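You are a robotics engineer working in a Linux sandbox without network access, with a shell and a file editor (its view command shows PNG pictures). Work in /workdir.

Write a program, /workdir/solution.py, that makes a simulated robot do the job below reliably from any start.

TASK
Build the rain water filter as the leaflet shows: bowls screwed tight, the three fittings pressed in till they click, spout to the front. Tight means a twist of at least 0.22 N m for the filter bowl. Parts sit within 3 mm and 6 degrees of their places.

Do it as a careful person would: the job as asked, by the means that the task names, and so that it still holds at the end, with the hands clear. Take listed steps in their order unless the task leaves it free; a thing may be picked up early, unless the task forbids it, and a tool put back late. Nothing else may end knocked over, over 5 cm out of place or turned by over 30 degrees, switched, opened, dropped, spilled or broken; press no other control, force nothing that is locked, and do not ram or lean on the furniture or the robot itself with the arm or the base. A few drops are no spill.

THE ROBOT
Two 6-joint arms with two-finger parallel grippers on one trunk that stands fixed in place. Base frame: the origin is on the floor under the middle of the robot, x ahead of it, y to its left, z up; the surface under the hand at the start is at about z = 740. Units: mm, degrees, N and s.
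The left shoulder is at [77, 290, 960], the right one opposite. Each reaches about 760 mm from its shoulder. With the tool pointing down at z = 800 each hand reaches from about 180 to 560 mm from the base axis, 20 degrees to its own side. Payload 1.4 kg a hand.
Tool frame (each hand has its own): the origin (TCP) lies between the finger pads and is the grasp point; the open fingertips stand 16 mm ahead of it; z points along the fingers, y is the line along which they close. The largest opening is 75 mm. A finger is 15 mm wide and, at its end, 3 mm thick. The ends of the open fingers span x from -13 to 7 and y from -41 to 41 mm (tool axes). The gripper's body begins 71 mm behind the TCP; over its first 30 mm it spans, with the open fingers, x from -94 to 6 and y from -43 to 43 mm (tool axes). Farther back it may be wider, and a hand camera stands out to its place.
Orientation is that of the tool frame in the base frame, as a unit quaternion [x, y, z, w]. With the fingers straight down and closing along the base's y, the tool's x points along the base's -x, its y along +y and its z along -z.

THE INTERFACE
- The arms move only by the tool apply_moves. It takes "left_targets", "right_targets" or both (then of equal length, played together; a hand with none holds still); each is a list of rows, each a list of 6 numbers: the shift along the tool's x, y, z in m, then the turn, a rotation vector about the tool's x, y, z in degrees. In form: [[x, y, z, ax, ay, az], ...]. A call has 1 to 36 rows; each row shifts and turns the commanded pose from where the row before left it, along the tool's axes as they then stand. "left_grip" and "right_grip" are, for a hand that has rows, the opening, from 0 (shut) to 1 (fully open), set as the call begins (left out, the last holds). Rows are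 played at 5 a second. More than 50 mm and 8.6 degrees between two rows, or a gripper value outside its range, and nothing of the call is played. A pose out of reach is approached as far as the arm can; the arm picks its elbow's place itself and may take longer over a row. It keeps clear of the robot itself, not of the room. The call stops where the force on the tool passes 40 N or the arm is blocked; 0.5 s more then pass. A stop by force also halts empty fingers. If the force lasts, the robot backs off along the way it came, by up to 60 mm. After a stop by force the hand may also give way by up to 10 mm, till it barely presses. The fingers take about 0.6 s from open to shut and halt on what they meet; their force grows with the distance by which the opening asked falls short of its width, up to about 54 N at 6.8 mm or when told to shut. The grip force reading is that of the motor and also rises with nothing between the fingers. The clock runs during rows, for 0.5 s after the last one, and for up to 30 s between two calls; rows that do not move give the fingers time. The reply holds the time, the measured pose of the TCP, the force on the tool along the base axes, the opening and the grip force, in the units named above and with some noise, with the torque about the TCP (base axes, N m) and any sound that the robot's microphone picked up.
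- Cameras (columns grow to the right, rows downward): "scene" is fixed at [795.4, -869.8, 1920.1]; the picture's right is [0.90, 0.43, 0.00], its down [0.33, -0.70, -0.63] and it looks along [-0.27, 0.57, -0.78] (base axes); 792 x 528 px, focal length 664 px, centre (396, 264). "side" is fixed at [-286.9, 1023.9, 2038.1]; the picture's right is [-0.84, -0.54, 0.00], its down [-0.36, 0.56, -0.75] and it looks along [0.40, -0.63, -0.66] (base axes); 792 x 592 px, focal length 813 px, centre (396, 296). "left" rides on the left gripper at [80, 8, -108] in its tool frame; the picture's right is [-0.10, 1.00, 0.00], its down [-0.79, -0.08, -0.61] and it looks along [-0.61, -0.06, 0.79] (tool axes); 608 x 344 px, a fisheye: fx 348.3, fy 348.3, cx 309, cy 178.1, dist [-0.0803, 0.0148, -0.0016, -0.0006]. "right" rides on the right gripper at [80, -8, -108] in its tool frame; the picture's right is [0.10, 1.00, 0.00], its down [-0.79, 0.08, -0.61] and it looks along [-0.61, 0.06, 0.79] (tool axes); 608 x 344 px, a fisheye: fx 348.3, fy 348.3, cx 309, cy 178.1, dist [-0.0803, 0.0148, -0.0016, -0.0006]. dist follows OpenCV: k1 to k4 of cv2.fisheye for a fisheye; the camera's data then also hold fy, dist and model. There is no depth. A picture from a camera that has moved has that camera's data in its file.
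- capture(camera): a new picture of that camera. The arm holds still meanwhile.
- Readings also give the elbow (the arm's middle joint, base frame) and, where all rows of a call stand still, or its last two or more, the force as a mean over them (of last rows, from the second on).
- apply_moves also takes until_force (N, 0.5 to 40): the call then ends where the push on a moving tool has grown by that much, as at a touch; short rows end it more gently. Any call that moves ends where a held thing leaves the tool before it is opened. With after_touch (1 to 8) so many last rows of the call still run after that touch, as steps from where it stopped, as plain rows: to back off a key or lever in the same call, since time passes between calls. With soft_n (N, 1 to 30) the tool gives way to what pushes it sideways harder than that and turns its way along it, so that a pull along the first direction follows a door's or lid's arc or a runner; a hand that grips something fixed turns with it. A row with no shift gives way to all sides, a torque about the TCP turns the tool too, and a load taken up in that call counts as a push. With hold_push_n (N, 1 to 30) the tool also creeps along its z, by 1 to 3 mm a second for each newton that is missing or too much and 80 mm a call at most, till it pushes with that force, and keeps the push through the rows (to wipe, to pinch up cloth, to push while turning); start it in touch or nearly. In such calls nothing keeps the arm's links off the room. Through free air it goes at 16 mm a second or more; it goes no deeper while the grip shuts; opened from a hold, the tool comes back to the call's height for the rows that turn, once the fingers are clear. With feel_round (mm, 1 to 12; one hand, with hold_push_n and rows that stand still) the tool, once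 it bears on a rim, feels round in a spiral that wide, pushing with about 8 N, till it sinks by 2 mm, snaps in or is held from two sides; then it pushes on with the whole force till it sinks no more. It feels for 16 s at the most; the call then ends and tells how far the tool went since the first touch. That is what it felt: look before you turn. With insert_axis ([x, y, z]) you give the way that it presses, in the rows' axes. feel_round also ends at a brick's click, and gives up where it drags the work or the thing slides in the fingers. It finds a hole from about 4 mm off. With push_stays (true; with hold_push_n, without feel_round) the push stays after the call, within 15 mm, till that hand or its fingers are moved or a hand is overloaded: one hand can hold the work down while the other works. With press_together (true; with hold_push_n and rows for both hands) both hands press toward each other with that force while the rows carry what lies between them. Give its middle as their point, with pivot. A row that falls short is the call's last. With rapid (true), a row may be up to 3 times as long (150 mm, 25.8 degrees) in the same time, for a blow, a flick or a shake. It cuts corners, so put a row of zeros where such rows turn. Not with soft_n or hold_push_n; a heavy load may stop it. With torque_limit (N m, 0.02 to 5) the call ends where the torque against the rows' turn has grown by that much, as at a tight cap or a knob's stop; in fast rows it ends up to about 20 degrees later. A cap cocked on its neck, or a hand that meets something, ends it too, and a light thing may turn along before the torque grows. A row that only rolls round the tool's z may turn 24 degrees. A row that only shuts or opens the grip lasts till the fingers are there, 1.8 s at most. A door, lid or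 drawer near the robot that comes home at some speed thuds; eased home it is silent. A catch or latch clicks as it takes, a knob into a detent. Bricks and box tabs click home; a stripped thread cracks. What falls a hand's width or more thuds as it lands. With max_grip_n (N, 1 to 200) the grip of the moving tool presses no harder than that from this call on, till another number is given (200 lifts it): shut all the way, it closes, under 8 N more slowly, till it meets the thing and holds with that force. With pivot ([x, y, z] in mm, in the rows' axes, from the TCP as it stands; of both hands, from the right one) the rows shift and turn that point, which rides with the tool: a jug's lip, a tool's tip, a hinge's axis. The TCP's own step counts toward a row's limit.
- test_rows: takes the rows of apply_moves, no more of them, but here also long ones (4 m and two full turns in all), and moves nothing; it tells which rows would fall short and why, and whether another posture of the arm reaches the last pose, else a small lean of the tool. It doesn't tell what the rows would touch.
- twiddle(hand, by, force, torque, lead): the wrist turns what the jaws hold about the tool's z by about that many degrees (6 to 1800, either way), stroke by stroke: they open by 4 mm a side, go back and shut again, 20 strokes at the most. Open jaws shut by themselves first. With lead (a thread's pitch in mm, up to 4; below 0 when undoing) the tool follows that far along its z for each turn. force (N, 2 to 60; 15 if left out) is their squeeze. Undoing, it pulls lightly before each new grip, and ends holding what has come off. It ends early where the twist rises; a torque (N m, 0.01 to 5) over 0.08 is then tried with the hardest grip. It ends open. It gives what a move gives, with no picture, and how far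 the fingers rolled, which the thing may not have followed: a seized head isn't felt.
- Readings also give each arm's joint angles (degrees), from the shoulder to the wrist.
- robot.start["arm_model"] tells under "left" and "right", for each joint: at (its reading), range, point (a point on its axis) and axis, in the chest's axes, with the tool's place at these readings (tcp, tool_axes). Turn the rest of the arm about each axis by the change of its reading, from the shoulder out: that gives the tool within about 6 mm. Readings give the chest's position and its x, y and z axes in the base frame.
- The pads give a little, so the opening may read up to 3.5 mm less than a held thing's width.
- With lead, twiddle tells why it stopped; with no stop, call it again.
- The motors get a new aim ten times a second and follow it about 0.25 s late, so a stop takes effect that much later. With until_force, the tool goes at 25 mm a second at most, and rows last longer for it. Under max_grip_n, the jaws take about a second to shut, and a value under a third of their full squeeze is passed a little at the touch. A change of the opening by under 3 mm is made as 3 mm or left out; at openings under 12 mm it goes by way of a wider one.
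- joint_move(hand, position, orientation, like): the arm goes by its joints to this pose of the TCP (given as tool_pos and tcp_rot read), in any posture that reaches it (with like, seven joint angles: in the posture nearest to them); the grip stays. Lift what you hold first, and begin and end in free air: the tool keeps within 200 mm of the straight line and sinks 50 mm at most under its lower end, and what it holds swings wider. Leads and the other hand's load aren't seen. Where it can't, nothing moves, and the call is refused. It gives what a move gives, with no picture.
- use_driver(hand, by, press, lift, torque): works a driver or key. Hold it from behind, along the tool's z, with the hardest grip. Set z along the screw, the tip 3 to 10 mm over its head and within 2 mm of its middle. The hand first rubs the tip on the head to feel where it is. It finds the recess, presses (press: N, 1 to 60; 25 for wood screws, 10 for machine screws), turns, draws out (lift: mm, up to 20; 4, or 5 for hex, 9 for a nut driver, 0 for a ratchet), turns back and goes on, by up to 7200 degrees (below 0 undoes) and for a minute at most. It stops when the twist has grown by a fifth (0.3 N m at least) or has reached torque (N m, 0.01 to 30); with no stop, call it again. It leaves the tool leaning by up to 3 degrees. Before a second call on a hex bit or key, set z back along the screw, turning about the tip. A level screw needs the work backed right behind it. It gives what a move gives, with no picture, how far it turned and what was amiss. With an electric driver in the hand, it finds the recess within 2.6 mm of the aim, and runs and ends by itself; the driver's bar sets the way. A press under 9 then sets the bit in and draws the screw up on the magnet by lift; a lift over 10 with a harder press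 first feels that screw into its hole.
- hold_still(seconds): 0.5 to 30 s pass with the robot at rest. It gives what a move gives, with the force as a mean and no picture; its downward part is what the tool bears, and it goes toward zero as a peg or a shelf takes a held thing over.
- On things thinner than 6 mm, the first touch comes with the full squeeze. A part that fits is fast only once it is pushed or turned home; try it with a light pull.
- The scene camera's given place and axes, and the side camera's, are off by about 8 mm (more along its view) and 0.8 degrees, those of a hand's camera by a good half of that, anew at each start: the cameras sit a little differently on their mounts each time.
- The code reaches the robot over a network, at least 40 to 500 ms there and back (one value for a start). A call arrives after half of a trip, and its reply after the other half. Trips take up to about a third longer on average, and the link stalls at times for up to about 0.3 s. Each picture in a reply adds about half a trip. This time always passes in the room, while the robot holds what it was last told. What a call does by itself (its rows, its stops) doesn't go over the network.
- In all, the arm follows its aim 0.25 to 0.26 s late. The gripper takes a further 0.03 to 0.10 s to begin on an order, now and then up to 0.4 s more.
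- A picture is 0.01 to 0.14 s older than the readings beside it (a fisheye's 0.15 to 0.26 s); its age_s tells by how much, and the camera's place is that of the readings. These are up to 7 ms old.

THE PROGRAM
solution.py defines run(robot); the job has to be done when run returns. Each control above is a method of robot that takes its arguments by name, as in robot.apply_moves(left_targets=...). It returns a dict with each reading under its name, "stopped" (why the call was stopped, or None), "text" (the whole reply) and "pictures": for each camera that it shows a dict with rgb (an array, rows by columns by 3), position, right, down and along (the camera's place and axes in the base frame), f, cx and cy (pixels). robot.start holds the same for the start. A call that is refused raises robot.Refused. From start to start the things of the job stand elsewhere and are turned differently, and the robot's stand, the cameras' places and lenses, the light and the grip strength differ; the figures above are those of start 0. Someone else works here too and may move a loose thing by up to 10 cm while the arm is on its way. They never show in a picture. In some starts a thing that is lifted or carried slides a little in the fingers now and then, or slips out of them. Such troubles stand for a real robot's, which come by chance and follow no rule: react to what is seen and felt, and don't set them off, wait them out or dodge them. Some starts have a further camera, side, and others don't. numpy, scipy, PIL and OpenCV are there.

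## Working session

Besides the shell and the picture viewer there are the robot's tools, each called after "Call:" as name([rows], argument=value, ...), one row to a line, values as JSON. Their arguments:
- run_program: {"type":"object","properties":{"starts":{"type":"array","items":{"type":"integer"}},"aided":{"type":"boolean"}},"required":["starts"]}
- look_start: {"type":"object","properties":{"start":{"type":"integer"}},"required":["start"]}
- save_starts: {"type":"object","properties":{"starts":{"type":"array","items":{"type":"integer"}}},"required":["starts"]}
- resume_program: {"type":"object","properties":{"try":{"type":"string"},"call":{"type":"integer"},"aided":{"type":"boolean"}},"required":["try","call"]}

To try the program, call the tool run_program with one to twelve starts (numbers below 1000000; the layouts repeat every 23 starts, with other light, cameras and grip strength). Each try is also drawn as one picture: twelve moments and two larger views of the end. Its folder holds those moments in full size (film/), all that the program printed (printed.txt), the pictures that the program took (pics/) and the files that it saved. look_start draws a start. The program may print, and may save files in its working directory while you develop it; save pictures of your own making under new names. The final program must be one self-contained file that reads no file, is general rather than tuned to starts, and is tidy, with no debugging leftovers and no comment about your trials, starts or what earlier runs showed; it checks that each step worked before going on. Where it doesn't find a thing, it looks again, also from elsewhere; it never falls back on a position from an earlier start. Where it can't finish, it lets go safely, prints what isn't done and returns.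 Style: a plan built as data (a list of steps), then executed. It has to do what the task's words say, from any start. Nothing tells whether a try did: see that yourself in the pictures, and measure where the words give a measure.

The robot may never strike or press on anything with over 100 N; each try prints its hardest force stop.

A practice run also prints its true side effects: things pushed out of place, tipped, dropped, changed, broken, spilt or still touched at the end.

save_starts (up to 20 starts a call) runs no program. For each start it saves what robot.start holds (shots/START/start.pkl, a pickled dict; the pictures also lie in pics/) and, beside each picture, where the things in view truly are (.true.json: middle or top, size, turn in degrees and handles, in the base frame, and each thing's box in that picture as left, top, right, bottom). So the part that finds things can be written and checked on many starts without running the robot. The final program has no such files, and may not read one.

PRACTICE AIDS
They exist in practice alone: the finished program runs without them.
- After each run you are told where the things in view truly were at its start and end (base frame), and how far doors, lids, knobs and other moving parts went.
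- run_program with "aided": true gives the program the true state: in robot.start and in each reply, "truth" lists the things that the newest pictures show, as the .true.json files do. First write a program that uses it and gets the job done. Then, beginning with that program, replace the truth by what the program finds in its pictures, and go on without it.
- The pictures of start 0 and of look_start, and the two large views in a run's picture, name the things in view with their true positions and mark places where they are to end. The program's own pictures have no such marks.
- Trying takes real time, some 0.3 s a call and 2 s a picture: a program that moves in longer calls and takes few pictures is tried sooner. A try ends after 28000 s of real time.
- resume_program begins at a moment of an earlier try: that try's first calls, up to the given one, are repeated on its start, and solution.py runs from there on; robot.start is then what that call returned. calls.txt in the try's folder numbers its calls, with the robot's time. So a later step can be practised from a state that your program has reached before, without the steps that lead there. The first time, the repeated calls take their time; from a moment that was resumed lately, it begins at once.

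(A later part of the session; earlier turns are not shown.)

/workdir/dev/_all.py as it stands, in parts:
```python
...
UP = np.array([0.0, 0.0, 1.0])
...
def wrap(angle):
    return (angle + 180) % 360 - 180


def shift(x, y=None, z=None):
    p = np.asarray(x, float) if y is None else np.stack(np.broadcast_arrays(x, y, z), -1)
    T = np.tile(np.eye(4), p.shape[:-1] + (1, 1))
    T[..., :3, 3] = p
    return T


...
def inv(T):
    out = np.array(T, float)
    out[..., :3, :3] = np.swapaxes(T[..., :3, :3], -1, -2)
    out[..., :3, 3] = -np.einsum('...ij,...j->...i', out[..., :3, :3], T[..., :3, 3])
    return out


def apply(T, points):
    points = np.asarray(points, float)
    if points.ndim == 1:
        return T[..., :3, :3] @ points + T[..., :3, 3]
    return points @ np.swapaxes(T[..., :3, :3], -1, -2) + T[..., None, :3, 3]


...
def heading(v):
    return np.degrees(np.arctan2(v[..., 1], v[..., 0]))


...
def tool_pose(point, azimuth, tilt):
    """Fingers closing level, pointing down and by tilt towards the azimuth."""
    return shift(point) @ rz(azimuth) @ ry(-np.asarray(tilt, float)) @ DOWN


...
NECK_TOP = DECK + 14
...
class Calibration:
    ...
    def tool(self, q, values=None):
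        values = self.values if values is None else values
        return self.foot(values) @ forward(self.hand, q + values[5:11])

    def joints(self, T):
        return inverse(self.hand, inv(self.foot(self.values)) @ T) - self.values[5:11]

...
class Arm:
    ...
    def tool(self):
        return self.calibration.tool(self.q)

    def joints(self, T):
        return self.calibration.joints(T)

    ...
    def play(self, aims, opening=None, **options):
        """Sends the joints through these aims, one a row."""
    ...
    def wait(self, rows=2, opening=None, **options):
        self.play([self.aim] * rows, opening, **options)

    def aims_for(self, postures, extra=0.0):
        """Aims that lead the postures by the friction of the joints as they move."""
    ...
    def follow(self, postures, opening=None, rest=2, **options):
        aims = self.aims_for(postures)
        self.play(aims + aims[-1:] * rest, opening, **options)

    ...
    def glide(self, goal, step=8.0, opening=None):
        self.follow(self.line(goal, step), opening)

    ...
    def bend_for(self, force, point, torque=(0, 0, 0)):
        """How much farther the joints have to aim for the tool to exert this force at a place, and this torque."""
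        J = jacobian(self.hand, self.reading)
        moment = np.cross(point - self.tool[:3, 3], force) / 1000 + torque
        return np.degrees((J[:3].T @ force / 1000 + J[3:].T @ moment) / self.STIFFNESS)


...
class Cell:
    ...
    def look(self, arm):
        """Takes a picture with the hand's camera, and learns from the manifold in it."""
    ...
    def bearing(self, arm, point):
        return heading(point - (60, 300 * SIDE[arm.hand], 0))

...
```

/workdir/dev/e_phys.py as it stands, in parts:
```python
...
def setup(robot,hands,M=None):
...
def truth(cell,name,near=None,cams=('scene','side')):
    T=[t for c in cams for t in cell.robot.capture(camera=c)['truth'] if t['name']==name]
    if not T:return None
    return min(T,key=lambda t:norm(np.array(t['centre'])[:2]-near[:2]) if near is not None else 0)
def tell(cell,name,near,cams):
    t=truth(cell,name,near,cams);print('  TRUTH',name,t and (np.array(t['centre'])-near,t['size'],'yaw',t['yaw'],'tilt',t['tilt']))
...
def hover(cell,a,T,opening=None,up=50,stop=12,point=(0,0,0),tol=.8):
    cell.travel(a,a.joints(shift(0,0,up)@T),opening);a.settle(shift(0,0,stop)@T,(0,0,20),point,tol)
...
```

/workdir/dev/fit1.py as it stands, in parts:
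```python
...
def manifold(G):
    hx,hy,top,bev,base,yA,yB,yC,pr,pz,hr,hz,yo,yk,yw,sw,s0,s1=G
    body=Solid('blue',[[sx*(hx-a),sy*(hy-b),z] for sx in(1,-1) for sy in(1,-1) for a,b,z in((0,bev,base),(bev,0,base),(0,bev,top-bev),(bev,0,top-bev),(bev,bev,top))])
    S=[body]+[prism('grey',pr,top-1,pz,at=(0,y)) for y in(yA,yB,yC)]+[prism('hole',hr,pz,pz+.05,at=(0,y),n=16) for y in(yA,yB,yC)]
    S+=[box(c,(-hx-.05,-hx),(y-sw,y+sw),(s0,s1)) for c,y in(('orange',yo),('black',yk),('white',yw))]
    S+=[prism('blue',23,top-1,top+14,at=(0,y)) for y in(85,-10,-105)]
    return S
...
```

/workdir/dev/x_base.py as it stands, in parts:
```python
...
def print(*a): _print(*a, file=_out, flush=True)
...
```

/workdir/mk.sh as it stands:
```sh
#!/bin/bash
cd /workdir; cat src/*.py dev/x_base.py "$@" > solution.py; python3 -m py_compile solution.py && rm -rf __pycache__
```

```bash
cd /workdir; cat src/e_arm.py src/f_cell.py
```

```text
# ---------------------------------------------------------------- an arm

class Arm:
    """One arm, steered by its joints; they are soft and lag behind their aim by their friction."""
    STIFFNESS = np.array([80.0, 80, 80, 10, 10, 10])
    RUN_UP = np.array([0.5, 0.8, 0.8, 1.2, 1.2, 1.2])

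    def __init__(self, robot, hand):
        self.robot, self.hand, self.calibration = robot, hand, Calibration(hand)
        self.lag = {1: np.array([0.45, 1.15, 0.65, 0.85, 0.6, 0.55]), -1: np.array([-0.45, -1.6, -1.2, -0.85, -0.6, -0.55])}
        self.way, self.trim = np.ones(6), np.zeros(6)
        self.tints, self.held, self.grasp, self.sounds, self.synced = [], None, None, '', True
        self.read(robot.start)
        self.aim = self.reading.copy()

    def read(self, reply):
        q = np.delete(reply[self.hand + '_joint angles'], 2)
        J = np.radians(jacobian(self.hand, q)[:3])
        short = reply[self.hand + '_tool_pos'] - forward(self.hand, q)[:3, 3]
        self.reading = q + J.T @ np.linalg.solve(J @ J.T + np.eye(3), short)
        self.opening = float(reply[self.hand + '_opening'])
        self.force = np.array(reply.get(self.hand + '_mean force', reply[self.hand + '_contact_force']), float)
        self.torque = np.array(reply[self.hand + '_torque'], float)
        self.sounds += ' '.join(line for line in reply.get('text', '').lower().splitlines() if 'sound' in line)

    @property
    def q(self):
        return self.reading + Calibration.PLAY * np.clip((self.aim - self.reading) / 0.3, -1, 1)

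    @property
    def tool(self):
        return self.calibration.tool(self.q)

    def joints(self, T):
        return self.calibration.joints(T)

    def lead(self):
        return np.where(self.way > 0, self.lag[1], self.lag[-1]) + self.trim

    def play(self, aims, opening=None, **options):
        """Sends the joints through these aims, one a row."""
        poses, last = [forward(self.hand, self.aim)], self.aim
        steps = []
        for aim in np.clip(aims, Q_LOW + 0.3, Q_HIGH - 0.3):
            aim[2] = max(aim[2], 17.0)
            span = untwist(inv(forward(self.hand, last)) @ forward(self.hand, aim))
            count = int(max(norm(span[:3]) / 42, norm(span[3:]) / 7.5)) + 1
            steps += [last + (aim - last) * (k + 1) / count for k in range(count)]
            last = aim
        poses += list(forward(self.hand, steps))
        rows = [(untwist(inv(a) @ b) / (1000, 1000, 1000, 1, 1, 1)).tolist() for a, b in zip(poses, poses[1:])]
        if opening is not None:
            options[self.hand + '_grip'] = float(np.clip(opening / 75, 0, 1))
        for k in range(0, len(rows), 36):
            reply = self.robot.apply_moves(**{self.hand + '_targets': rows[k:k + 36]}, **options)
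            self.read(reply)
            self.aim = steps[k:k + 36][-1]
            if reply['stopped']:
                self.aim, self.synced = self.reading.copy(), False
                raise Trouble(f"the {self.hand} arm was stopped: {reply['stopped']}")

    def resync(self):
        """Makes the aim known again after a stop; the hand has to be in free air."""
        T = forward(self.hand, self.reading)
        aim = self.reading.copy()
        try:
            self.read(self.robot.joint_move(hand=self.hand, position=T[:3, 3].tolist(), like=np.insert(aim, 2, 0).tolist(),
                                            orientation=Rotation.from_matrix(T[:3, :3]).as_quat().tolist()))
            self.aim = aim
        except self.robot.Refused:
            pass
        self.synced = True

    def wait(self, rows=2, opening=None, **options):
        self.play([self.aim] * rows, opening, **options)

    def aims_for(self, postures, extra=0.0):
        """Aims that lead the postures by the friction of the joints as they move."""
        aims, last = [], self.q
        for q in postures:
            moved = np.abs(q - last) > 0.12
            way = np.where(moved, np.sign(q - last), self.way)
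            self.trim[way != self.way] = 0
            self.way, last = way, np.where(moved, q, last)
            aims.append(q + self.lead() + extra)
        return aims

    def follow(self, postures, opening=None, rest=2, **options):
        aims = self.aims_for(postures)
        self.play(aims + aims[-1:] * rest, opening, **options)

    def line(self, goal, step=8.0):
        """Postures along the straight line from where the tool is, slowing down at the end."""
        span = untwist(inv(self.tool) @ goal)
        count = int(max(norm(span[:3]), 4 * norm(span[3:])) / step) + 1
        shares = np.r_[np.arange(1, count), count - 0.55, count - 0.2, count] / count
        postures = self.joints(np.array([blend(self.tool, goal, s) for s in shares]))
        if leeway(postures).min() < 0:
            raise Trouble(f'a pose is out of reach of the {self.hand} arm')
        return postures

    def glide(self, goal, step=8.0, opening=None):
        self.follow(self.line(goal, step), opening)

    def miss(self, goal, point=(0, 0, 0)):
        """How far a point of the tool lies from where it would be at the goal."""
        return apply(self.tool, point) - apply(goal, point)

    def settle(self, goal, back, point=(0, 0, 0), tolerance=1.0, tries=4):
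        """Runs up to the goal from back (a shift), again and again till the point is close across that way."""
        q, start = self.joints(goal), self.joints(shift(back) @ goal)
        if min(leeway(q), leeway(start)) < 0:
            raise Trouble(f'a pose is out of reach of the {self.hand} arm')
        way = np.where(q >= start, 1, -1)
        start = q - way * np.maximum(np.abs(q - start), self.RUN_UP)
        trim = np.zeros(6)
        for attempt in range(tries):
            aims = self.aims_for([start, start])
            self.way, self.trim = way, trim
            self.play(aims + [start + (q - start) * s + self.lead() for s in (0.3, 0.55, 0.75, 0.9, 1, 1, 1)])
            error = np.clip(q - self.q, -1, 1)
            for sign, lag in self.lag.items():
                lag += 0.15 * (error + trim) * (way == sign)
            trim = 0.85 * trim + (0.65 if attempt == 0 else 0.4) * error
            self.trim = self.aim - q - np.where(way > 0, self.lag[1], self.lag[-1])
            miss = self.miss(goal, point)
            if norm(np.cross(miss, unit(back))) < tolerance * (1 + 0.15 * attempt) and norm(miss) < 3 * tolerance:
                break

    def bend_for(self, force, point, torque=(0, 0, 0)):
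        """How much farther the joints have to aim for the tool to exert this force at a place, and this torque."""
        J = jacobian(self.hand, self.reading)
        moment = np.cross(point - self.tool[:3, 3], force) / 1000 + torque
        return np.degrees((J[:3].T @ force / 1000 + J[3:].T @ moment) / self.STIFFNESS)


# ---------------------------------------------------------------- the work place

def gripper_balls(opening):
    """Balls that fill the gripper, its wrist and its camera: x, y, z and radius in the tool frame."""
    balls = []
    for z in (14.5, 10, 4, -3, -11, -20, -30, -41, -52):
        near, far, inner, outer = (np.interp(-z, -FINGER[:, 0], FINGER[:, k]) for k in (1, 2, 3, 5))
        r = (outer - inner) / 2
        balls += [(x, side * (opening / 2 + inner + r), z, r) for side in (1, -1)
                  for x in np.linspace(near - r, far + r, int((near - far) / max(5, 1.6 * r)) + 1)]
    wide = max(opening / 2 + 15, 43)
    balls += [(x, y, -70, 13) for x in (-80, -61, -42, -22, -3) for y in np.linspace(-wide, wide, 6)]
    balls += [(x, y, -90, 20) for x in (-73, -42, -10) for y in (-22, 22)]
    balls += [(-44, 0, z, r) for z, r in ((-118, 32), (-145, 34), (-175, 42))]
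    return np.array(balls + [(x, 0, -126, 9) for x in (0, 17, 34, 51)] + [(83, y, -121, 22) for y in (-8, 8)])


def gaps(points, radii, obstacles, far=60.0):
    """The least gap between each set of balls and the obstacles, given as (pieces, pose)."""
    least = np.minimum((points[..., 2] - radii).min(1) - TABLE, far)
    for pieces, T in obstacles:
        local = apply(inv(T), points)
        for piece in pieces:
            low, high = piece.points.min(0), piece.points.max(0)
            rough = norm(np.maximum(np.maximum(low - local, local - high), 0))
            row, ball = np.nonzero(rough - radii < np.maximum(least, 0)[:, None])
            exact = (local[row, ball] @ piece.normals.T + piece.offsets).max(1, initial=-np.inf)
            np.minimum.at(least, row, np.where(exact > 0, np.maximum(exact, rough[row, ball]), exact) - radii[ball])
    return least


@dataclass(eq=False)
class Thing:
    kind: object
    pose: np.ndarray = None
    spread: np.ndarray = field(default_factory=lambda: spread_of(4, 3))
    place: np.ndarray = None
    done: bool = False

    @property
    def pieces(self):
        return self.kind.pieces


class Cell:
    """The robot and what it knows of the things before it."""
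    PLATFORM = [block('dark', (-100, 200), (-460, 460), (820, 900))]

    def __init__(self, robot):
        self.robot = robot
        self.arms = {hand: Arm(robot, hand) for hand in SIDE}
        self.manifold, self.things, self.unknown = None, [], []
        self.random = np.random.default_rng(0)

    def other(self, arm):
        return next(a for a in self.arms.values() if a is not arm)

    def standing(self, *but):
        held = [arm.held for arm in self.arms.values()]
        return [t for t in [self.manifold, *self.things] if t.pose is not None and t not in but and t not in held]

    def scenery(self, *but):
        return [(t.pieces, t.pose) for t in self.standing(*but)]

    # -- moving

    def clearance(self, arm, q, opening=None, but=(), load=True, extra=()):
        """The least gap, for each posture, between the arm with its load and anything else."""
        q = np.atleast_2d(q)
        balls = gripper_balls(arm.opening if opening is None else opening)
        if load and arm.held:
            filling = arm.held.kind.balls
            balls = np.vstack([balls, np.c_[apply(arm.grasp, filling[:, :3]), filling[:, 3]]])
        frames = [arm.calibration.foot(arm.calibration.values) @ T for T in links(arm.hand, q + arm.calibration.values[5:11])]
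        elbow, wrist = frames[2][:, :3, 3], frames[3][:, :3, 3]
        fore = np.stack([wrist + (elbow - wrist) * s for s in (0, 0.25, 0.5)], 1)
        points = np.concatenate([apply(frames[6], balls[:, :3]), fore], 1)
        obstacles = self.scenery(*but) + self.unknown + [(self.PLATFORM, np.eye(4)), *extra]
        return gaps(points, np.r_[balls[:, 3], 45, 45, 40], obstacles)

    def path(self, arm, corners, step):
        postures = []
        for a, b in zip(corners, corners[1:]):
            count = int(np.abs((b - a) * (9, 10, 7, 5, 4, 4)).max() / step) + 1
            postures += [a + (b - a) * (k + 1) / count for k in range(count)]
        return np.array(postures)

    def route(self, arm, goal):
        """Corners of a way through free air to a posture."""
        start = arm.q
        ends = self.clearance(arm, [start, goal])
        lifts = [np.array([0, -a, -b, 0, 0, 0]) for a, b in ((0, 0), (7, 0), (14, 0), (24, -4), (36, -10), (12, 14))]
        ways = sorted(((a, b) for a in lifts for b in lifts), key=lambda pair: np.abs(pair).sum())
        ways = [[start + a, goal + b] for a, b in ways]
        ways += [[start + a, (start + goal) / 2 + lifts[3] + self.random.normal(0, 15, 6), goal + b]
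                 for a in lifts[1:] for b in lifts[1:]]
        best = (-np.inf, None)
        for middle in ways:
            corners = [start, *middle, goal]
            postures = self.path(arm, corners, 16)
            if leeway(postures).min() < min(1, leeway(start), leeway(goal)) - 0.01:
                continue
            tips = forward(arm.hand, np.vstack([start, postures, goal]))[:, :3, 3]
            need = np.minimum(25, np.minimum(ends[0] - 2 + 0.2 * norm(tips[1:-1] - tips[0]),
                                             ends[1] - 2 + 0.2 * norm(tips[1:-1] - tips[-1])))
            spare = (self.clearance(arm, postures) - need).min()
            if spare > best[0]:
                best = (spare, corners)
            if spare >= 0:
                break
        if best[0] < -12:
            raise Trouble(f'no free way for the {arm.hand} arm')
        return best[1]

    def travel(self, arm, goal, opening=None):
        """Takes the arm to a posture, after moving the other one out of the way."""
        if not np.allclose(goal, self.rest_posture(arm)):
            self.park(self.other(arm))
        if not arm.synced:
            arm.resync()
        corners = self.route(arm, goal)
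        postures = self.path(arm, corners, 7.5)
        pace = np.where(self.clearance(arm, postures) > 45, 4, 2)
        chosen, k = [], 0
        while k < len(postures) - 1:
            chosen.append(postures[k])
            k += pace[k:k + 6].min()
        arm.follow(chosen + [goal], opening)

    @staticmethod
    def rest_posture(arm):
        return np.array([-38.0, 0, 95, 75, 90, 0])

    def park(self, arm):
        if np.abs(arm.q - self.rest_posture(arm)).max() > 6:
            self.travel(arm, self.rest_posture(arm))

    # -- looking

    def look(self, arm):
        """Takes a picture with the hand's camera, and learns from the manifold in it."""
        picture = self.robot.capture(camera=arm.hand)['pictures'][arm.hand]
        calibration, q = arm.calibration, arm.q
        shot = Shot(picture, calibration.camera(q), arm.tints)
        if len(calibration.finger_sightings) < 3 and not arm.held:
            calibration.learn_mount(shot, arm.opening)
        shot.pose = calibration.camera(q)
        shot.hide(gripper_pieces(arm.opening), inv(calibration.mount()))
        others = self.scenery(self.manifold) + ([(arm.held.pieces, arm.tool @ arm.grasp)] if arm.held else [])
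        deck = apply(self.manifold.pose, np.transpose(grid([-40, 40], np.linspace(-210, 210, 8), [DECK])))
        sighting = calibration.learn(shot, q, self.manifold, others) if shot.sees(deck).sum() >= 4 else None
        shot.arm, shot.q, shot.sighting = arm, q, sighting
        shot.pose = calibration.camera(q, sighting)
        return shot

    def viewpoint(self, arm, target, azimuth, depression, distance, roll=0.0):
        """A free posture from which the camera sees the target past the fingers, as nearly as can be from there."""
        a, d, r = grid(np.arange(-60, 61, 15), np.arange(-30, 31, 10), np.array([1, 1.15, 1.3, 1.55, 1.9]))
        cost = np.abs(a) / 30 + np.abs(d) / 15 + (r - 1) * 5
        sight = shift(target) @ rz(azimuth + a) @ ry(np.clip(depression + d, 12, 88) + 90) @ rz(90.0 + roll)
        cameras = sight @ shift(0, 0, -distance * r) @ rx(-13.0)
        postures = arm.joints(cameras @ inv(arm.calibration.mount()))
        order = [k for k in np.argsort(cost) if leeway(postures[k]) > 4]
        for k in order[:120]:
            if self.in_sight(cameras[k], target) and self.clearance(arm, postures[k])[0] > 22:
                return postures[k]
        return None

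    def in_sight(self, camera, target):
        eye = camera[:3, 3]
        reach = norm(target - eye) - 45
        for pieces, T in self.scenery():
            local, ray = apply(inv(T), eye), unit(target - eye) @ T[:3, :3]
            if any(piece.hit(local, ray[None])[0] < reach for piece in pieces):
                return False
        return True

    def bearing(self, arm, point):
        return heading(point - (60, 300 * SIDE[arm.hand], 0))

    def calibrate(self, arm):
        """Looks at the manifold from several sides; returns the pictures."""
        s, shots = SIDE[arm.hand], []
        for y, azimuth, depression, distance, roll in ((30, -10, 50, 400, 0), (130, -35, 55, 300, 10), (150, 15, 35, 300, -12),
                                                       (-20, -50, 28, 300, -8), (0, 5, 42, 260, 14), (-110, -30, 35, 330, 0)):
            target = apply(self.manifold.pose, (0, y * s, DECK))
            posture = self.viewpoint(arm, target, azimuth * s, depression, distance, roll)
            if posture is not None:
                self.travel(arm, posture)
                shots.append(self.look(arm))
        if len(arm.calibration.sightings) < 3:
            raise Trouble(f'the {arm.hand} camera does not make out the manifold')
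        return shots

    def table_points(self):
        x, y, _ = self.manifold.pose[:3, 3]
        points = np.transpose(grid(np.arange(x - 260, x + 240, 30), np.arange(y - 570, y + 600, 30), [TABLE + 15]))
        behind = (points[:, 0] > x + 130) & (np.abs(points[:, 1] - y + 55) < 190)
        return points[~behind & (norm(np.abs(points[:, :2]) - (60, 300)) < 690)]

    def sweep(self, arm, points, wanted, model):
        """Yields pictures till each point on the arm's side has been seen as often as wanted says."""
        s = SIDE[arm.hand]
        radius, swing, height, tilt, roll = grid([200, 280, 360, 440], np.arange(-60, 61, 12), [930, 1010], [0, 18, 36], [-35, 0, 35])
        spots = np.c_[60 + radius * np.cos(np.radians(swing)), 300 * s + radius * np.sin(np.radians(swing)), height]
        postures = arm.joints(tool_pose(spots, swing + roll, tilt))
        postures = postures[leeway(postures) > 5]
        postures = postures[self.clearance(arm, postures) > 25]
        seen = apply(inv(arm.calibration.tool(postures) @ arm.calibration.mount()), points)
        pixels = model.lens.project(seen)
        blind = cv2.dilate(model.blind, np.ones((25, 25), np.uint8))
        covers = model.lens.inside(pixels, 22) & (pick(blind, pixels) == 0) & (norm(seen) < 520)
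        for _ in range(7):
            gain = covers @ (np.maximum(wanted, 0) ** 2 * (points[:, 1] * s > -60))
            best = np.argmax(gain / (1 + np.abs(postures - arm.q).max(1) / 300))
            if gain[best] < 12:
                return
            self.travel(arm, postures[best])
            wanted -= covers[best]
            covers[np.abs(postures - postures[best]).max(1) < 20] = False
            yield self.look(arm)
```

```bash
cd /workdir; cat dev/x_base.py dev/e_phys.py dev/e7.py dev/e8.py dev/lib.py dev/e6.py; cat dev/truth.py dev/mont.py dev/zoom.py
```

```text
import pickle, time
_out = open('out.txt', 'w')
_print = print
def print(*a): _print(*a, file=_out, flush=True)
np.set_printoptions(precision=2, suppress=True, linewidth=190)
import types
class Spy:
    def __init__(s,r): s.r=r;s.log=[]
    def __getattr__(s,n): return getattr(s.r,n)
    def capture(s,**k):
        s.cap=s.r.capture(**k);return s.cap
    def apply_moves(s,**k):
        s.last=s.r.apply_moves(**k);t=s.last['text']
        for l in t.splitlines():
            if not l.startswith(('time','left_','right_','chest','left joints','right joints')):print('   TEXT',l[:200])
        return s.last
def K(pieces): return types.SimpleNamespace(pieces=pieces,balls=np.array([[0,0,20,20.]]))
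class Start:
    def __init__(s,r): s.r=r;s.start=r.start if 'time' in r.start else r.hold_still(seconds=.5)
    def __getattr__(s,n): return getattr(s.r,n)
def setup(robot,hands,M=None):
    cell=Cell(Spy(Start(robot)))
    if M is None:M=find_manifold([Shot(p,stated_pose(p),[]) for p in robot.start['pictures'].values()])
    else:
        for a in cell.arms.values():a.resync()
    M=shift(490+50*round((M[0,3]-490)/50),10+50*round((M[1,3]-10)/50),740)
    cell.manifold=Thing(K(manifold_pieces()),M)
    cell.unknown=[([block('',(-300,300),(-700,700),(0,115)),block('',(125,400),(-300,200),(0,290))],M)]
    for h in hands:
        arm=cell.arms[h]
        arm.calibration.learn_mount(Shot(robot.capture(camera=h)['pictures'][h],None,arm.tints),arm.opening)
        cell.calibrate(arm)
    cell.unknown=[([block('',(140,400),(-300,200),(0,290))],M)]
    return cell
def truth(cell,name,near=None,cams=('scene','side')):
    T=[t for c in cams for t in cell.robot.capture(camera=c)['truth'] if t['name']==name]
    if not T:return None
    return min(T,key=lambda t:norm(np.array(t['centre'])[:2]-near[:2]) if near is not None else 0)
def tell(cell,name,near,cams):
    t=truth(cell,name,near,cams);print('  TRUTH',name,t and (np.array(t['centre'])-near,t['size'],'yaw',t['yaw'],'tilt',t['tilt']))
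def state(a,tag,ref=None,point=(0,0,0)):
    print(tag,apply(a.tool,point)-(0 if ref is None else ref),'F',a.force,'T',a.torque,'o',a.opening)
def tilt_for(a,p,az,lo=0,room=10):
    for t in range(lo,70,5):
        if min(leeway(a.joints(tool_pose(p+UP*d,az,t))) for d in(0,50))>room:return t
def hover(cell,a,T,opening=None,up=50,stop=12,point=(0,0,0),tol=.8):
    cell.travel(a,a.joints(shift(0,0,up)@T),opening);a.settle(shift(0,0,stop)@T,(0,0,20),point,tol)
def feel(a,T,beyond,step=3,limit=3.5,point=(0,0,0),show=False):
    z=a.tool[2,3]-T[2,3]
    while z>-beyond:
        z-=step;G=shift(0,0,z)@T;a.follow([a.joints(shift(0,0,step/2)@G),a.joints(G)],rest=1)
        m=a.miss(G,point)
        if show:print('   feel',round(z,1),m,a.force)
        if m[2]>limit:
            a.trim[:]=0;a.play([a.q+a.lead()*.5]*2);return True
    return False
def push(a,f,point,torque=(0,0,0),q=None):
    q=a.q if q is None else q
    a.play([q+a.lead()+a.bend_for(np.array([0,0,-f]),apply(a.tool,point),torque)]*3)
def peek(cell,a,p,dep=35,dist=170):
    q=cell.viewpoint(a,p,cell.bearing(a,p),dep,dist)
    cell.travel(a,q);return cell.look(a)
def run(robot):
    cell=setup(robot,['left']);a=cell.arms['left'];M=cell.manifold.pose
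    rings=sorted([np.array(t['centre'],float) for t in robot.start['truth'] if t['name']=='rubber seal'],key=lambda p:-p[1])
    for k,(c,y) in enumerate(zip(rings,NECKS)):
        c[2]=758.7;neck=apply(M,(0,y,NECK_TOP));t=tilt_for(a,neck,cell.bearing(a,neck),10);az=cell.bearing(a,c)
        side=1 if k!=1 else -1
        pinch=np.array([3,side*26.25,13.]) if k<2 else np.array([2,0,11.])
        G=tool_pose(c,az,t)@shift(-pinch);print('RING',k,'tilt',t)
        hover(cell,a,G,20 if k<2 else 72,point=pinch)
        print(feel(a,G,6 if k<2 else -1,show=True));state(a,'down',c,pinch);cell.look(a)
        a.wait(6,0 if k<2 else 56);state(a,'shut',c,pinch);grasp=inv(a.tool)@shift(c)
        a.glide(shift(0,0,50)@a.tool);state(a,'up',c,pinch);cell.look(a);tell(cell,'rubber seal',apply(a.tool,grasp[:3,3]),['left'])
        pt=grasp[:3,3];G=tool_pose(neck+UP*2.75,cell.bearing(a,neck),t)@shift(-pt)
        hover(cell,a,G,point=pt,tol=.6,stop=8);cell.look(a);state(a,'hover',neck,pt);tell(cell,'rubber seal',neck,['left'])
        print(feel(a,G,16,show=True,point=pt));state(a,'down',neck,pt);cell.look(a);tell(cell,'rubber seal',neck,['left'])
        a.wait(5,14 if k<2 else 70);cell.look(a);tell(cell,'rubber seal',neck,['left'])
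        a.glide(shift(0,0,40)@a.tool);a.wait(3,75);peek(cell,a,neck);tell(cell,'rubber seal',neck,['left'])
    for k,(name,y) in enumerate(zip(('pleated cartridge','carbon cartridge'),NECKS)):
        c=np.array([t for t in robot.start['truth'] if t['name']==name][0]['centre'],float);c[2]=740
        c=np.array(truth(cell,name,c)['centre'],float);c[2]=740
        neck=apply(M,(0,y,NECK_TOP));t=max(tilt_for(a,p+UP*68,cell.bearing(a,p),10) for p in(neck,c));pinch=np.array([-4,0,2.])
        G=tool_pose(c+UP*68,cell.bearing(a,c),t)@shift(-pinch);print('CART',k,'tilt',t)
        hover(cell,a,G,75,up=60,stop=35);a.glide(G);state(a,'down',c,pinch);a.wait(7,0);state(a,'shut',c,pinch)
        grasp=inv(a.tool)@shift(c);pt=grasp[:3,3];pt[1]=0
        a.glide(shift(0,0,70)@a.tool);cell.look(a);tell(cell,name,apply(a.tool@grasp,(0,0,41)),['left'])
        G=tool_pose(neck+[2.5*k,0,0],cell.bearing(a,neck),t)@shift(-pt)
        hover(cell,a,G,point=pt,tol=.7,stop=10,up=35);cell.look(a);state(a,'hover',neck,pt);tell(cell,name,neck+UP*41,['left'])
        print(feel(a,G,30,show=True,point=pt));state(a,'down',neck,pt)
        for f in(4,8,12):push(a,f,pt);state(a,'push %d'%f,neck,pt)
        push(a,0,pt);a.wait(5,75);a.glide(shift(0,0,45)@a.tool);cell.look(a);tell(cell,name,neck+UP*41,['left','scene'])
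def run(robot):
    cell=Cell(Spy(Start(robot)));a=cell.arms['left'];a.resync();a.glide(shift(-60,0,60)@a.tool)
    cell=setup(robot,['right'],shift(490,-90,740));a=cell.arms['right'];M=cell.manifold.pose
    name='filter bowl';c=np.array(truth(cell,name,np.array([439,-372,0]))['centre'],float);c[2]=740
    neck=apply(M,(0,-10,NECK_TOP));az=cell.bearing(a,neck);t=max(tilt_for(a,neck+UP*110,az,10),tilt_for(a,neck+UP*74,az+35,10));pinch=np.array([-4,0,2.])
    G=tool_pose(c+UP*74,cell.bearing(a,c)+20,t)@shift(-pinch);print('BOWL tilt',t)
    hover(cell,a,G,75,up=70,stop=45);a.glide(G);a.wait(7,0);state(a,'shut',c,pinch)
    pt=(inv(a.tool)@shift(c))[:3,3];pt[1]=0
    a.glide(shift(0,0,130)@a.tool);cell.look(a);tell(cell,name,apply(a.tool,pt)+UP*49.5,['right'])
    G=tool_pose(neck,az,t)@shift(-pt)
    cell.travel(a,a.joints(shift(0,0,95)@G));a.settle(shift(0,0,75)@G,(0,0,18),pt,1.5);a.glide(shift(0,0,35)@G);a.settle(shift(0,0,10)@G,(0,0,20),pt,.7)
    cell.look(a);state(a,'hover',neck,pt);tell(cell,name,neck+UP*49.5,['right'])
    print(feel(a,G,30,show=True,point=pt));state(a,'down',neck,pt);tell(cell,name,neck+UP*49.5,['right'])
    first=True;total=0
    for stroke in range(12):
        z=apply(a.tool,pt)[2]-neck[2] if first else z
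        P=lambda d:shift(0,0,z)@tool_pose(neck,az+d,t)@shift(-pt)
        d=0 if first else 35
        while d>-35:
            d-=7;qs=a.joints(np.array([P(d+3.5),P(d)]));ex=a.bend_for(np.array([0,0,-4.]),apply(a.tool,pt))
            aims=a.aims_for(qs,ex);a.play(aims+aims[-1:]*2)
            lag=wrap(heading(a.tool[:3,1])-heading(P(d)[:3,1]));z=.5*z+.5*(apply(a.tool,pt)[2]-neck[2]+1.5)
            if abs(a.torque[2])>.22 or d==-35 or stroke<1:print(' ',d,'lag %.1f'%lag,apply(a.tool,pt)-neck,a.force,a.torque)
            if abs(a.torque[2])>.5:tell(cell,name,neck+UP*49.5,['right'])
            if abs(a.torque[2])>2.2:break
        first=False;tight=abs(a.torque[2])>2.2
        a.play([a.q]*2);a.wait(4,75);tell(cell,name,neck+UP*49.5,['right']);z=truth(cell,name,neck,['right'])['centre'][2]-49.5-neck[2]
        if tight:break
        a.follow(a.joints(np.array([P(e) for e in np.linspace(d,35,12)])));a.wait(6,0)
    a.wait(4,75);a.glide(shift(0,0,60)@a.tool);cell.look(a)
import glob,sys,pickle,os
_n=os.environ.get('UPTO','z')
exec(compile(''.join(open(f).read() for f in sorted(glob.glob('/workdir/src/*.py')) if os.path.basename(f)[0]<=_n),'/workdir/dev/_all.py','exec'))
open('/workdir/dev/_all.py','w').write(''.join(open(f).read() for f in sorted(glob.glob('/workdir/src/*.py'))))
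from PIL import Image
np.set_printoptions(precision=2,suppress=True,linewidth=190)
def tile(ims,cols,out='/workdir/v/a.png'):
    ims=list(ims)+[0*ims[0]]*(-len(ims)%cols)
    Image.fromarray(np.vstack([np.hstack(ims[i:i+cols]) for i in range(0,len(ims),cols)])).save(out)
def dots(im,uv,scale,col=(255,255,0)):
    for u,v in (uv+.5)*scale-.5: cv2.circle(im,(int(round(u)),int(round(v))),0 if scale<2 else 1,col,-1)
import json
def true_manifold(M): return shift(490+50*round((M[0,3]-490)/50),10+50*round((M[1,3]-10)/50),740)
def load_shots(run):
    """shots with poses in the true base frame"""
    M,truth,S=pickle.load(open(f'/workdir/runs/{run}/shots.pkl','rb'));Mt=true_manifold(M);out=[];tints={h:[] for h in SIDE}
    for d in S:
        s=Shot(d['pic'],Mt@inv(M)@d['pose'],tints[d['hand']]);s.hide(gripper_pieces(d['opening']),inv(d['mount']));s.rgb=d['pic']['rgb'];s.truth=d['truth'];s.sighted=d['sighted'];s.hand=d['hand'];out.append(s)
    return Mt,truth,out
def crop(s,p,half_mm,size=300,things=(),gamma=1):
    """upright virtual pinhole crop about a point"""
    eye=s.pose[:3,3];V=frame(eye,p-eye,np.cross(p-eye,UP));k=half_mm/norm(p-eye)
    a=(np.arange(size)+.5-size/2)/(size/2)*k;u,v=np.meshgrid(a,a)
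    im=cv2.remap(s.rgb,*[np.ascontiguousarray(x,'f4') for x in np.moveaxis(s.pixels(apply(V,np.dstack([u,v,1+0*u]))),-1,0)],cv2.INTER_CUBIC)
    if gamma!=1: im=(255*(im/255.)**gamma).astype('u1')
    for pieces,T in things:
        P=s.lens.borders(pieces,inv(s.pose)@T,spacing=1.5)[0] if isinstance(pieces,list) else pieces
        X=apply(inv(V)@T,P)
        for x,y in X[:,:2]/X[:,2:]/k*size/2+size/2-.5: cv2.circle(im,(int(round(x)),int(round(y))),0,(255,0,255),-1)
    return im
def nearest(S,p,n=2):
    ok=[s for s in S if s.sees(p+np.array([[0,0,0],[14,0,0],[-14,0,0],[0,14,0],[0,-14,0]]),12).all()]
    return sorted(ok,key=lambda s:norm(s.pose[:3,3]-p))[:n]
import types
def dump(cell,shots,name='shots.pkl'):
    pickle.dump((cell.manifold.pose,cell.robot.start.get('truth'),[dict(pic=s.pic,pose=s.arm.calibration.camera(s.q,s.sighting),hand=s.arm.hand,mount=s.arm.calibration.mount(),opening=s.opening,truth=s.truth,sighted=s.sighting is not None) for s in shots]),open(name,'wb'))
class Spy:
    def __init__(s,r): s.r=r
    def __getattr__(s,n): return getattr(s.r,n)
    def capture(s,**k):
        s.cap=s.r.capture(**k);return s.cap
_look=Cell.look
def look(self,arm):
    sh=_look(self,arm);sh.pic=self.robot.cap['pictures'][arm.hand];sh.truth=self.robot.cap.get('truth');sh.opening=arm.opening
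    c=arm.calibration
    print('look',arm.hand,sh.sighting is not None,None if sh.sighting is None else untwist(inv(sh.sighting[1])@c.handle(sh.q)));return sh
Cell.look=look
def run(robot):
    cell=Cell(Spy(robot))
    M=find_manifold([Shot(p,stated_pose(p),[]) for p in robot.start['pictures'].values()])
    cell.manifold=Thing(types.SimpleNamespace(pieces=manifold_pieces()),M)
    cell.unknown=[([block('',(-300,300),(-700,700),(0,100)),block('',(125,400),(-300,200),(0,290))],M)]
    shots=[];pts=cell.table_points();want=np.full(len(pts),2)
    try:
        for arm in cell.arms.values():
            arm.calibration.learn_mount(Shot(robot.start['pictures'][arm.hand],None,arm.tints),75.)
            new=cell.calibrate(arm);shots+=new
            for s in new:want-=s.sees(pts,22)&(norm(pts-s.pose[:3,3])<520)&(s is new[0] or s is new[2])
            shots+=list(cell.sweep(arm,pts,want,new[0]))
            print(arm.calibration.values,np.sqrt(np.diag(arm.calibration.spread)),np.bincount(np.maximum(want,0)))
        for t in robot.start['truth']:
            if t['name'] in('hose tail','pressure gauge','outlet spout','pleated cartridge') or (t['name']=='filter bowl' and t['tilt']>20):
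                p=np.array(t['centre']);arm=cell.arms['left' if p[1]>0 else 'right']
                for da,dep in((-35,35),(30,55)):
                    q=cell.viewpoint(arm,p,cell.bearing(arm,p)+da,dep,190)
                    if q is not None: cell.travel(arm,q);shots.append(cell.look(arm))
        for arm in cell.arms.values():print(arm.calibration.values)
    finally: dump(cell,shots)
import json,glob,sys
def truth(s):
    out=[]
    for f in glob.glob(f'/workdir/shots/{s}/pics/*.true.json'):
        for t in json.load(open(f))['things']:
            if not any(o['name']==t['name'] and o.get('centre')==t.get('centre') for o in out):
                out.append(t)
    return sorted(out,key=lambda t:t['name'])
if __name__=='__main__':
    for s in range(int(sys.argv[1]),int(sys.argv[2])):
        print('start',s, [f.split('_')[-1][:-4] for f in glob.glob(f'/workdir/shots/{s}/pics/*.png')])
        for t in truth(s):
            print('  ',t['name'],t['centre'],t['size'],t['yaw'],t['tilt'],t['foot_top_z'], {k:v for k,v in t.items() if k not in('name','centre','size','yaw','tilt','foot_top_z','box')} or '')
import sys,glob
from PIL import Image, ImageDraw
def mont(files,out,cols=3,scale=1.0):
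    ims=[Image.open(f).convert('RGB') for f in files]
    ims=[i.resize((int(i.width*scale),int(i.height*scale)),Image.LANCZOS) for i in ims]
    w=max(i.width for i in ims);h=max(i.height for i in ims)
    W=Image.new('RGB',(w*cols,h*((len(ims)+cols-1)//cols)))
    for k,(i,f) in enumerate(zip(ims,files)):
        ImageDraw.Draw(i).text((3,3),f.split('/')[-1],fill=(255,255,0))
        W.paste(i,((k%cols)*w,(k//cols)*h))
    W.save(out)
if __name__=='__main__':
    mont(sys.argv[3:],'/workdir/v/a.png',int(sys.argv[1]),float(sys.argv[2]))
import sys
from PIL import Image, ImageDraw
# zoom.py cols size file:cx,cy,half ...
cols=int(sys.argv[1]);S=int(sys.argv[2]);ims=[]
for a in sys.argv[3:]:
    f,b=a.split(':');cx,cy,h=map(int,b.split(','))
    im=Image.open(f).convert('RGB').crop((cx-h,cy-h,cx+h,cy+h)).resize((S,S),Image.BICUBIC)
    if 'right' in f.split('/')[-1] or 'left' in f.split('/')[-1]: im=im.rotate(180)
    ims.append(im)
W=Image.new('RGB',(S*cols,S*((len(ims)+cols-1)//cols)))
for k,i in enumerate(ims):W.paste(i,((k%cols)*S,(k//cols)*S))
W.save('/workdir/v/a.png')
```

Call:
resume_program(try="012_start13", call=197, aided=true)

```text
start 13: the program ran to its end; ended at 735 s after 233 calls; force stops 0; side effects: none; picture: runs/013_start13/film.png
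truly, at the start (base frame, mm): rubber seal middle [292.0, 122.0, 759.0], turned -87.0 degrees; pleated cartridge middle [538.0, 212.0, 781.0], turned 41.0 degrees; rubber seal middle [297.0, 32.0, 759.0], turned -87.0 degrees; carbon cartridge middle [630.0, 287.0, 781.0], turned 23.0 degrees; rubber seal middle [302.0, -58.0, 759.0], turned -87.0 degrees; resin cartridge middle [435.0, 291.0, 781.0], turned 178.0 degrees; filter bowl middle [544.0, -361.0, 789.0], turned -78.0 degrees; filter bowl middle [518.0, -472.0, 789.0], turned -86.0 degrees; filter bowl middle [439.0, -372.0, 789.0], turned -80.0 degrees; hose tail middle [371.0, -49.0, 750.0], turned 73.0 degrees; pressure gauge middle [561.0, -573.0, 760.0], turned -165.0 degrees; outlet spout middle [310.0, -301.0, 775.0], turned -28.0 degrees; seal rest middle [297.0, 32.0, 748.0], turned -87.0 degrees; fittings holder middle [317.0, -217.0, 751.0], turned -88.0 degrees
truly, at the end (base frame, mm): rubber seal middle [490.0, -6.0, 775.0], turned -90.0 degrees; pleated cartridge middle [490.0, -5.0, 813.0], turned 15.0 degrees; rubber seal middle [490.0, -100.0, 775.0], turned -77.0 degrees; carbon cartridge middle [491.0, -100.0, 813.0], turned -19.0 degrees; rubber seal middle [307.0, -67.0, 759.0], turned -89.0 degrees; resin cartridge middle [435.0, 291.0, 781.0], turned 178.0 degrees; filter bowl middle [544.0, -361.0, 789.0], turned -78.0 degrees; filter bowl middle [518.0, -472.0, 789.0], turned -86.0 degrees; filter bowl middle [490.0, -100.0, 829.0], turned -141.0 degrees; hose tail middle [371.0, -49.0, 750.0], turned 73.0 degrees; pressure gauge middle [561.0, -573.0, 760.0], turned -165.0 degrees; outlet spout middle [310.0, -301.0, 775.0], turned -28.0 degrees; leaflet middle [712.0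, -153.0, 873.0], turned -92.0 degrees; fittings holder middle [317.0, -217.0, 751.0], turned -88.0 degrees; seal rest middle [297.0, 32.0, 748.0], turned -87.0 degrees
```

View /workdir/start0/pics/000_scene.png

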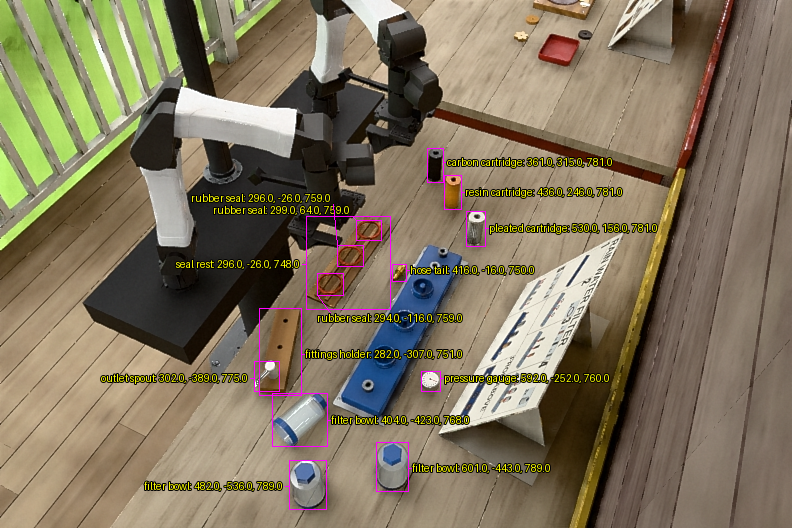

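```bash
cd /workdir; cat runs/013_start13/out.txt | cut -c1-170 | head -120
```

```text
BOWL tilt 15
shut [-0.41 -0.4  73.24] F [0.56 0.66 3.81] T [ 0.05  0.16 -0.1 ] o 55.1
  TRUTH filter bowl (array([-0.09,  0.15,  0.22]), [58.0, 58.0, 99.0], 'yaw', -80.0, 'tilt', 0)
hover [ 0.19 -0.3  10.07] F [ 1.16 -0.54  2.28] T [0.   0.1  0.07] o 55.0
  TRUTH filter bowl (array([-1. , -1. ,  9.7]), [58.0, 58.0, 99.0], 'yaw', -62.0, 'tilt', 0)
   feel 7.1 [0.85 0.01 0.45] [ 1.  -1.   3.6]
   feel 4.1 [-0.07 -0.41 -0.56] [ 0.3 -1.8  1.6]
   feel 1.1 [0.59 0.39 0.35] [ 0.8 -0.7  1.5]
   feel -1.9 [1.81 1.37 2.31] [2.7 0.4 4.7]
   feel -4.9 [1.91 1.47 5.11] [3.8 0.3 7.3]
True
down [1.81 1.79 0.74] F [0.4 0.6 2.7] T [0.1  0.12 0.03] o 55.0
  TRUTH filter bowl (array([ 0. ,  0. , -0.3]), [58.0, 58.0, 99.0], 'yaw', -61.0, 'tilt', 0)
  -7 lag 0.3 [ 1.35  0.77 -0.42] [-8.47 -5.25  1.82] [ 0.16 -0.24  0.13]
  -14 lag -0.0 [ 1.48  0.64 -0.52] [-7.99 -5.05  1.67] [ 0.11 -0.02  0.13]
  -21 lag 0.2 [ 1.63  0.24 -0.68] [-8.07 -4.99  1.71] [ 0.13 -0.02  0.14]
  -28 lag 0.0 [ 1.59  0.01 -0.72] [-8.41 -6.02  1.52] [ 0.23 -0.26  0.11]
  -35 lag 0.0 [ 1.42 -0.04 -0.72] [-8.75 -6.24  1.64] [ 0.49 -0.18  0.11]
  TRUTH filter bowl (array([ 0. ,  0. , -0.3]), [58.0, 58.0, 99.0], 'yaw', -96.0, 'tilt', 0)
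  -35 lag 0.2 [-0.02 -0.18  0.26] [-8.28 -5.46  1.51] [ 0.13 -0.05  0.1 ]
  TRUTH filter bowl (array([ 0. ,  0. , -1.3]), [58.0, 58.0, 99.0], 'yaw', -166.0, 'tilt', 0)
  -35 lag 0.4 [-1.13 -0.37 -0.5 ] [-7.31 -3.49  2.2 ] [0.   0.04 0.18]
  TRUTH filter bowl (array([ 0. ,  0. , -1.3]), [58.0, 58.0, 99.0], 'yaw', 124.0, 'tilt', 0)
  -35 lag 0.5 [-1.54  0.03 -1.73] [-9.08 -3.22  1.49] [-0.21 -0.08  0.17]
  TRUTH filter bowl (array([ 0. ,  0. , -2.3]), [58.0, 58.0, 99.0], 'yaw', 54.0, 'tilt', 0)
  -35 lag 0.5 [-1.3   0.25 -1.75] [-6.4  -4.06  2.59] [ 0.46 -0.37  0.13]
  TRUTH filter bowl (array([ 0. ,  0. , -3.3]), [58.0, 58.0, 99.0], 'yaw', -16.0, 'tilt', 0)
  -35 lag 0.5 [-2.61 -0.19 -3.01] [-10.14  -4.16   1.72] [-0.04 -0.33  0.12]
  TRUTH filter bowl (array([ 0. ,  0. , -3.3]), [58.0, 58.0, 99.0], 'yaw', -86.0, 'tilt', 0)
  -35 lag 0.5 [-2.48  0.26 -3.94] [-7.79 -2.42  2.63] [-0.35 -0.03  0.08]
  TRUTH filter bowl (array([ 0. ,  0. , -4.3]), [58.0, 58.0, 99.0], 'yaw', -156.0, 'tilt', 0)
  -35 lag 0.6 [-2.52 -0.04 -4.95] [-6.89 -2.33  2.41] [-0.5   0.32  0.14]
  TRUTH filter bowl (array([ 0. ,  0. , -4.3]), [58.0, 58.0, 99.0], 'yaw', 135.0, 'tilt', 0)
  -35 lag 0.7 [-2.71  0.05 -4.26] [-6.86 -1.76  3.48] [-0.48  0.29  0.18]
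  TRUTH filter bowl (array([ 0. ,  0. , -5.3]), [58.0, 58.0, 99.0], 'yaw', 66.0, 'tilt', 0)
  -35 lag 0.8 [-2.35 -0.47 -5.45] [-8.07 -2.76  2.34] [-0.44  0.18  0.17]
  TRUTH filter bowl (array([ 0. ,  0. , -6.3]), [58.0, 58.0, 99.0], 'yaw', -2.0, 'tilt', 0)
  -35 lag 0.3 [-1.7  -0.23 -6.34] [-8.12 -2.78  2.22] [-0.12 -0.24  0.13]
  TRUTH filter bowl (array([ 0. ,  0. , -6.3]), [58.0, 58.0, 99.0], 'yaw', -72.0, 'tilt', 0)
  -35 lag 0.7 [-2.57 -0.04 -5.45] [-8.72 -2.76  2.12] [-0.28 -0.05  0.14]
  TRUTH filter bowl (array([ 0. ,  0. , -7.3]), [58.0, 58.0, 99.0], 'yaw', -141.0, 'tilt', 0)
```

```bash
cd /workdir; tail -12 runs/013_start13/calls.txt | cut -c1-200; wc -l runs/013_start13/calls.txt; ls runs/013_start13/pics | tail -5
```

```text
419 717.8 s apply_moves
420 719.3 s apply_moves
421 720.8 s apply_moves
422 722.0 s apply_moves
423 723.7 s apply_moves
424 723.9 s capture
425 724.2 s capture
426 728.0 s apply_moves
427 730.2 s apply_moves
428 731.9 s apply_moves
429 735.1 s apply_moves
430 735.3 s capture
430 runs/013_start13/calls.txt
474_right.png
475_right.json
475_right.png
480_right.json
480_right.png
```

```bash
cd /workdir; cat > dev/e9.py <<'EOF'
def run(robot):
    cell=setup(robot,['right'],shift(490,-90,740));a=cell.arms['right'];M=cell.manifold.pose
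    print('CAL',repr(a.calibration.values.tolist()))
    name='filter bowl'
    neck=apply(M,(0,-10,NECK_TOP));az=cell.bearing(a,neck);t=15;pinch=np.array([-4,0,2.])
    z=-7.3
    P=lambda d:shift(0,0,z)@tool_pose(neck+UP*74,az+d,t)@shift(-pinch)
    pt=(inv(P(0))@shift(neck+UP*z))[:3,3]
    hover(cell,a,P(35),75,up=70,stop=45);a.glide(P(35));a.wait(7,0)
    for stroke in range(14):
        d=35
        while d>-35:
            d-=7 if abs(a.torque[2])<.3 else 2
            qs=a.joints(np.array([P(d+1),P(d)]));ex=a.bend_for(np.array([0,0,-2.]),apply(a.tool,pt))
            aims=a.aims_for(qs,ex);a.play(aims+aims[-1:]*2)
            lag=wrap(heading(a.tool[:3,1])-heading(P(d)[:3,1]))
            if abs(a.torque[2])>.2 or d==-35:print(' ',d,'lag %.1f'%lag,apply(a.tool,pt)-neck,a.force,a.torque,a.aim-a.reading)
            if abs(a.torque[2])>.3:tell(cell,name,neck+UP*49.5,['right'])
            if abs(a.torque[2])>3.2:break
        tight=abs(a.torque[2])>.8
        a.play([a.q]*2);a.wait(4,75);tell(cell,name,neck+UP*49.5,['right']);z=truth(cell,name,neck,['right'])['centre'][2]-49.5-neck[2]
        if tight:break
        a.follow(a.joints(np.array([P(e) for e in np.linspace(d,35,12)])));a.wait(6,0)
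    a.wait(4,75);a.glide(shift(0,0,60)@a.tool);cell.look(a)
EOF
./mk.sh dev/e_phys.py dev/e9.py
```

```text
(no output)
```

Call:
resume_program(try="013_start13", call=430, aided=true)

```text
start 13: the program ran to its end; ended at 949 s after 156 calls; force stops 0; side effects: none; picture: runs/014_start13/film.png
truly, at the start (base frame, mm): rubber seal middle [292.0, 122.0, 759.0], turned -87.0 degrees; pleated cartridge middle [538.0, 212.0, 781.0], turned 41.0 degrees; rubber seal middle [297.0, 32.0, 759.0], turned -87.0 degrees; carbon cartridge middle [630.0, 287.0, 781.0], turned 23.0 degrees; rubber seal middle [302.0, -58.0, 759.0], turned -87.0 degrees; resin cartridge middle [435.0, 291.0, 781.0], turned 178.0 degrees; filter bowl middle [544.0, -361.0, 789.0], turned -78.0 degrees; filter bowl middle [518.0, -472.0, 789.0], turned -86.0 degrees; filter bowl middle [439.0, -372.0, 789.0], turned -80.0 degrees; hose tail middle [371.0, -49.0, 750.0], turned 73.0 degrees; pressure gauge middle [561.0, -573.0, 760.0], turned -165.0 degrees; outlet spout middle [310.0, -301.0, 775.0], turned -28.0 degrees; seal rest middle [297.0, 32.0, 748.0], turned -87.0 degrees; fittings holder middle [317.0, -217.0, 751.0], turned -88.0 degrees
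truly, at the end (base frame, mm): rubber seal middle [490.0, -6.0, 775.0], turned -90.0 degrees; pleated cartridge middle [490.0, -5.0, 813.0], turned 15.0 degrees; rubber seal middle [490.0, -100.0, 775.0], turned -83.0 degrees; carbon cartridge middle [491.0, -100.0, 813.0], turned -19.0 degrees; rubber seal middle [307.0, -67.0, 759.0], turned -89.0 degrees; resin cartridge middle [435.0, 291.0, 781.0], turned 178.0 degrees; filter bowl middle [544.0, -361.0, 789.0], turned -78.0 degrees; filter bowl middle [518.0, -472.0, 789.0], turned -86.0 degrees; filter bowl middle [490.0, -100.0, 827.0], turned -82.0 degrees; hose tail middle [371.0, -49.0, 750.0], turned 73.0 degrees; pressure gauge middle [561.0, -573.0, 760.0], turned -165.0 degrees; outlet spout middle [310.0, -301.0, 775.0], turned -28.0 degrees; leaflet middle [712.0, -153.0, 873.0], turned -92.0 degrees; fittings holder middle [317.0, -217.0, 751.0], turned -88.0 degrees; seal rest middle [297.0, 32.0, 748.0], turned -87.0 degrees
```

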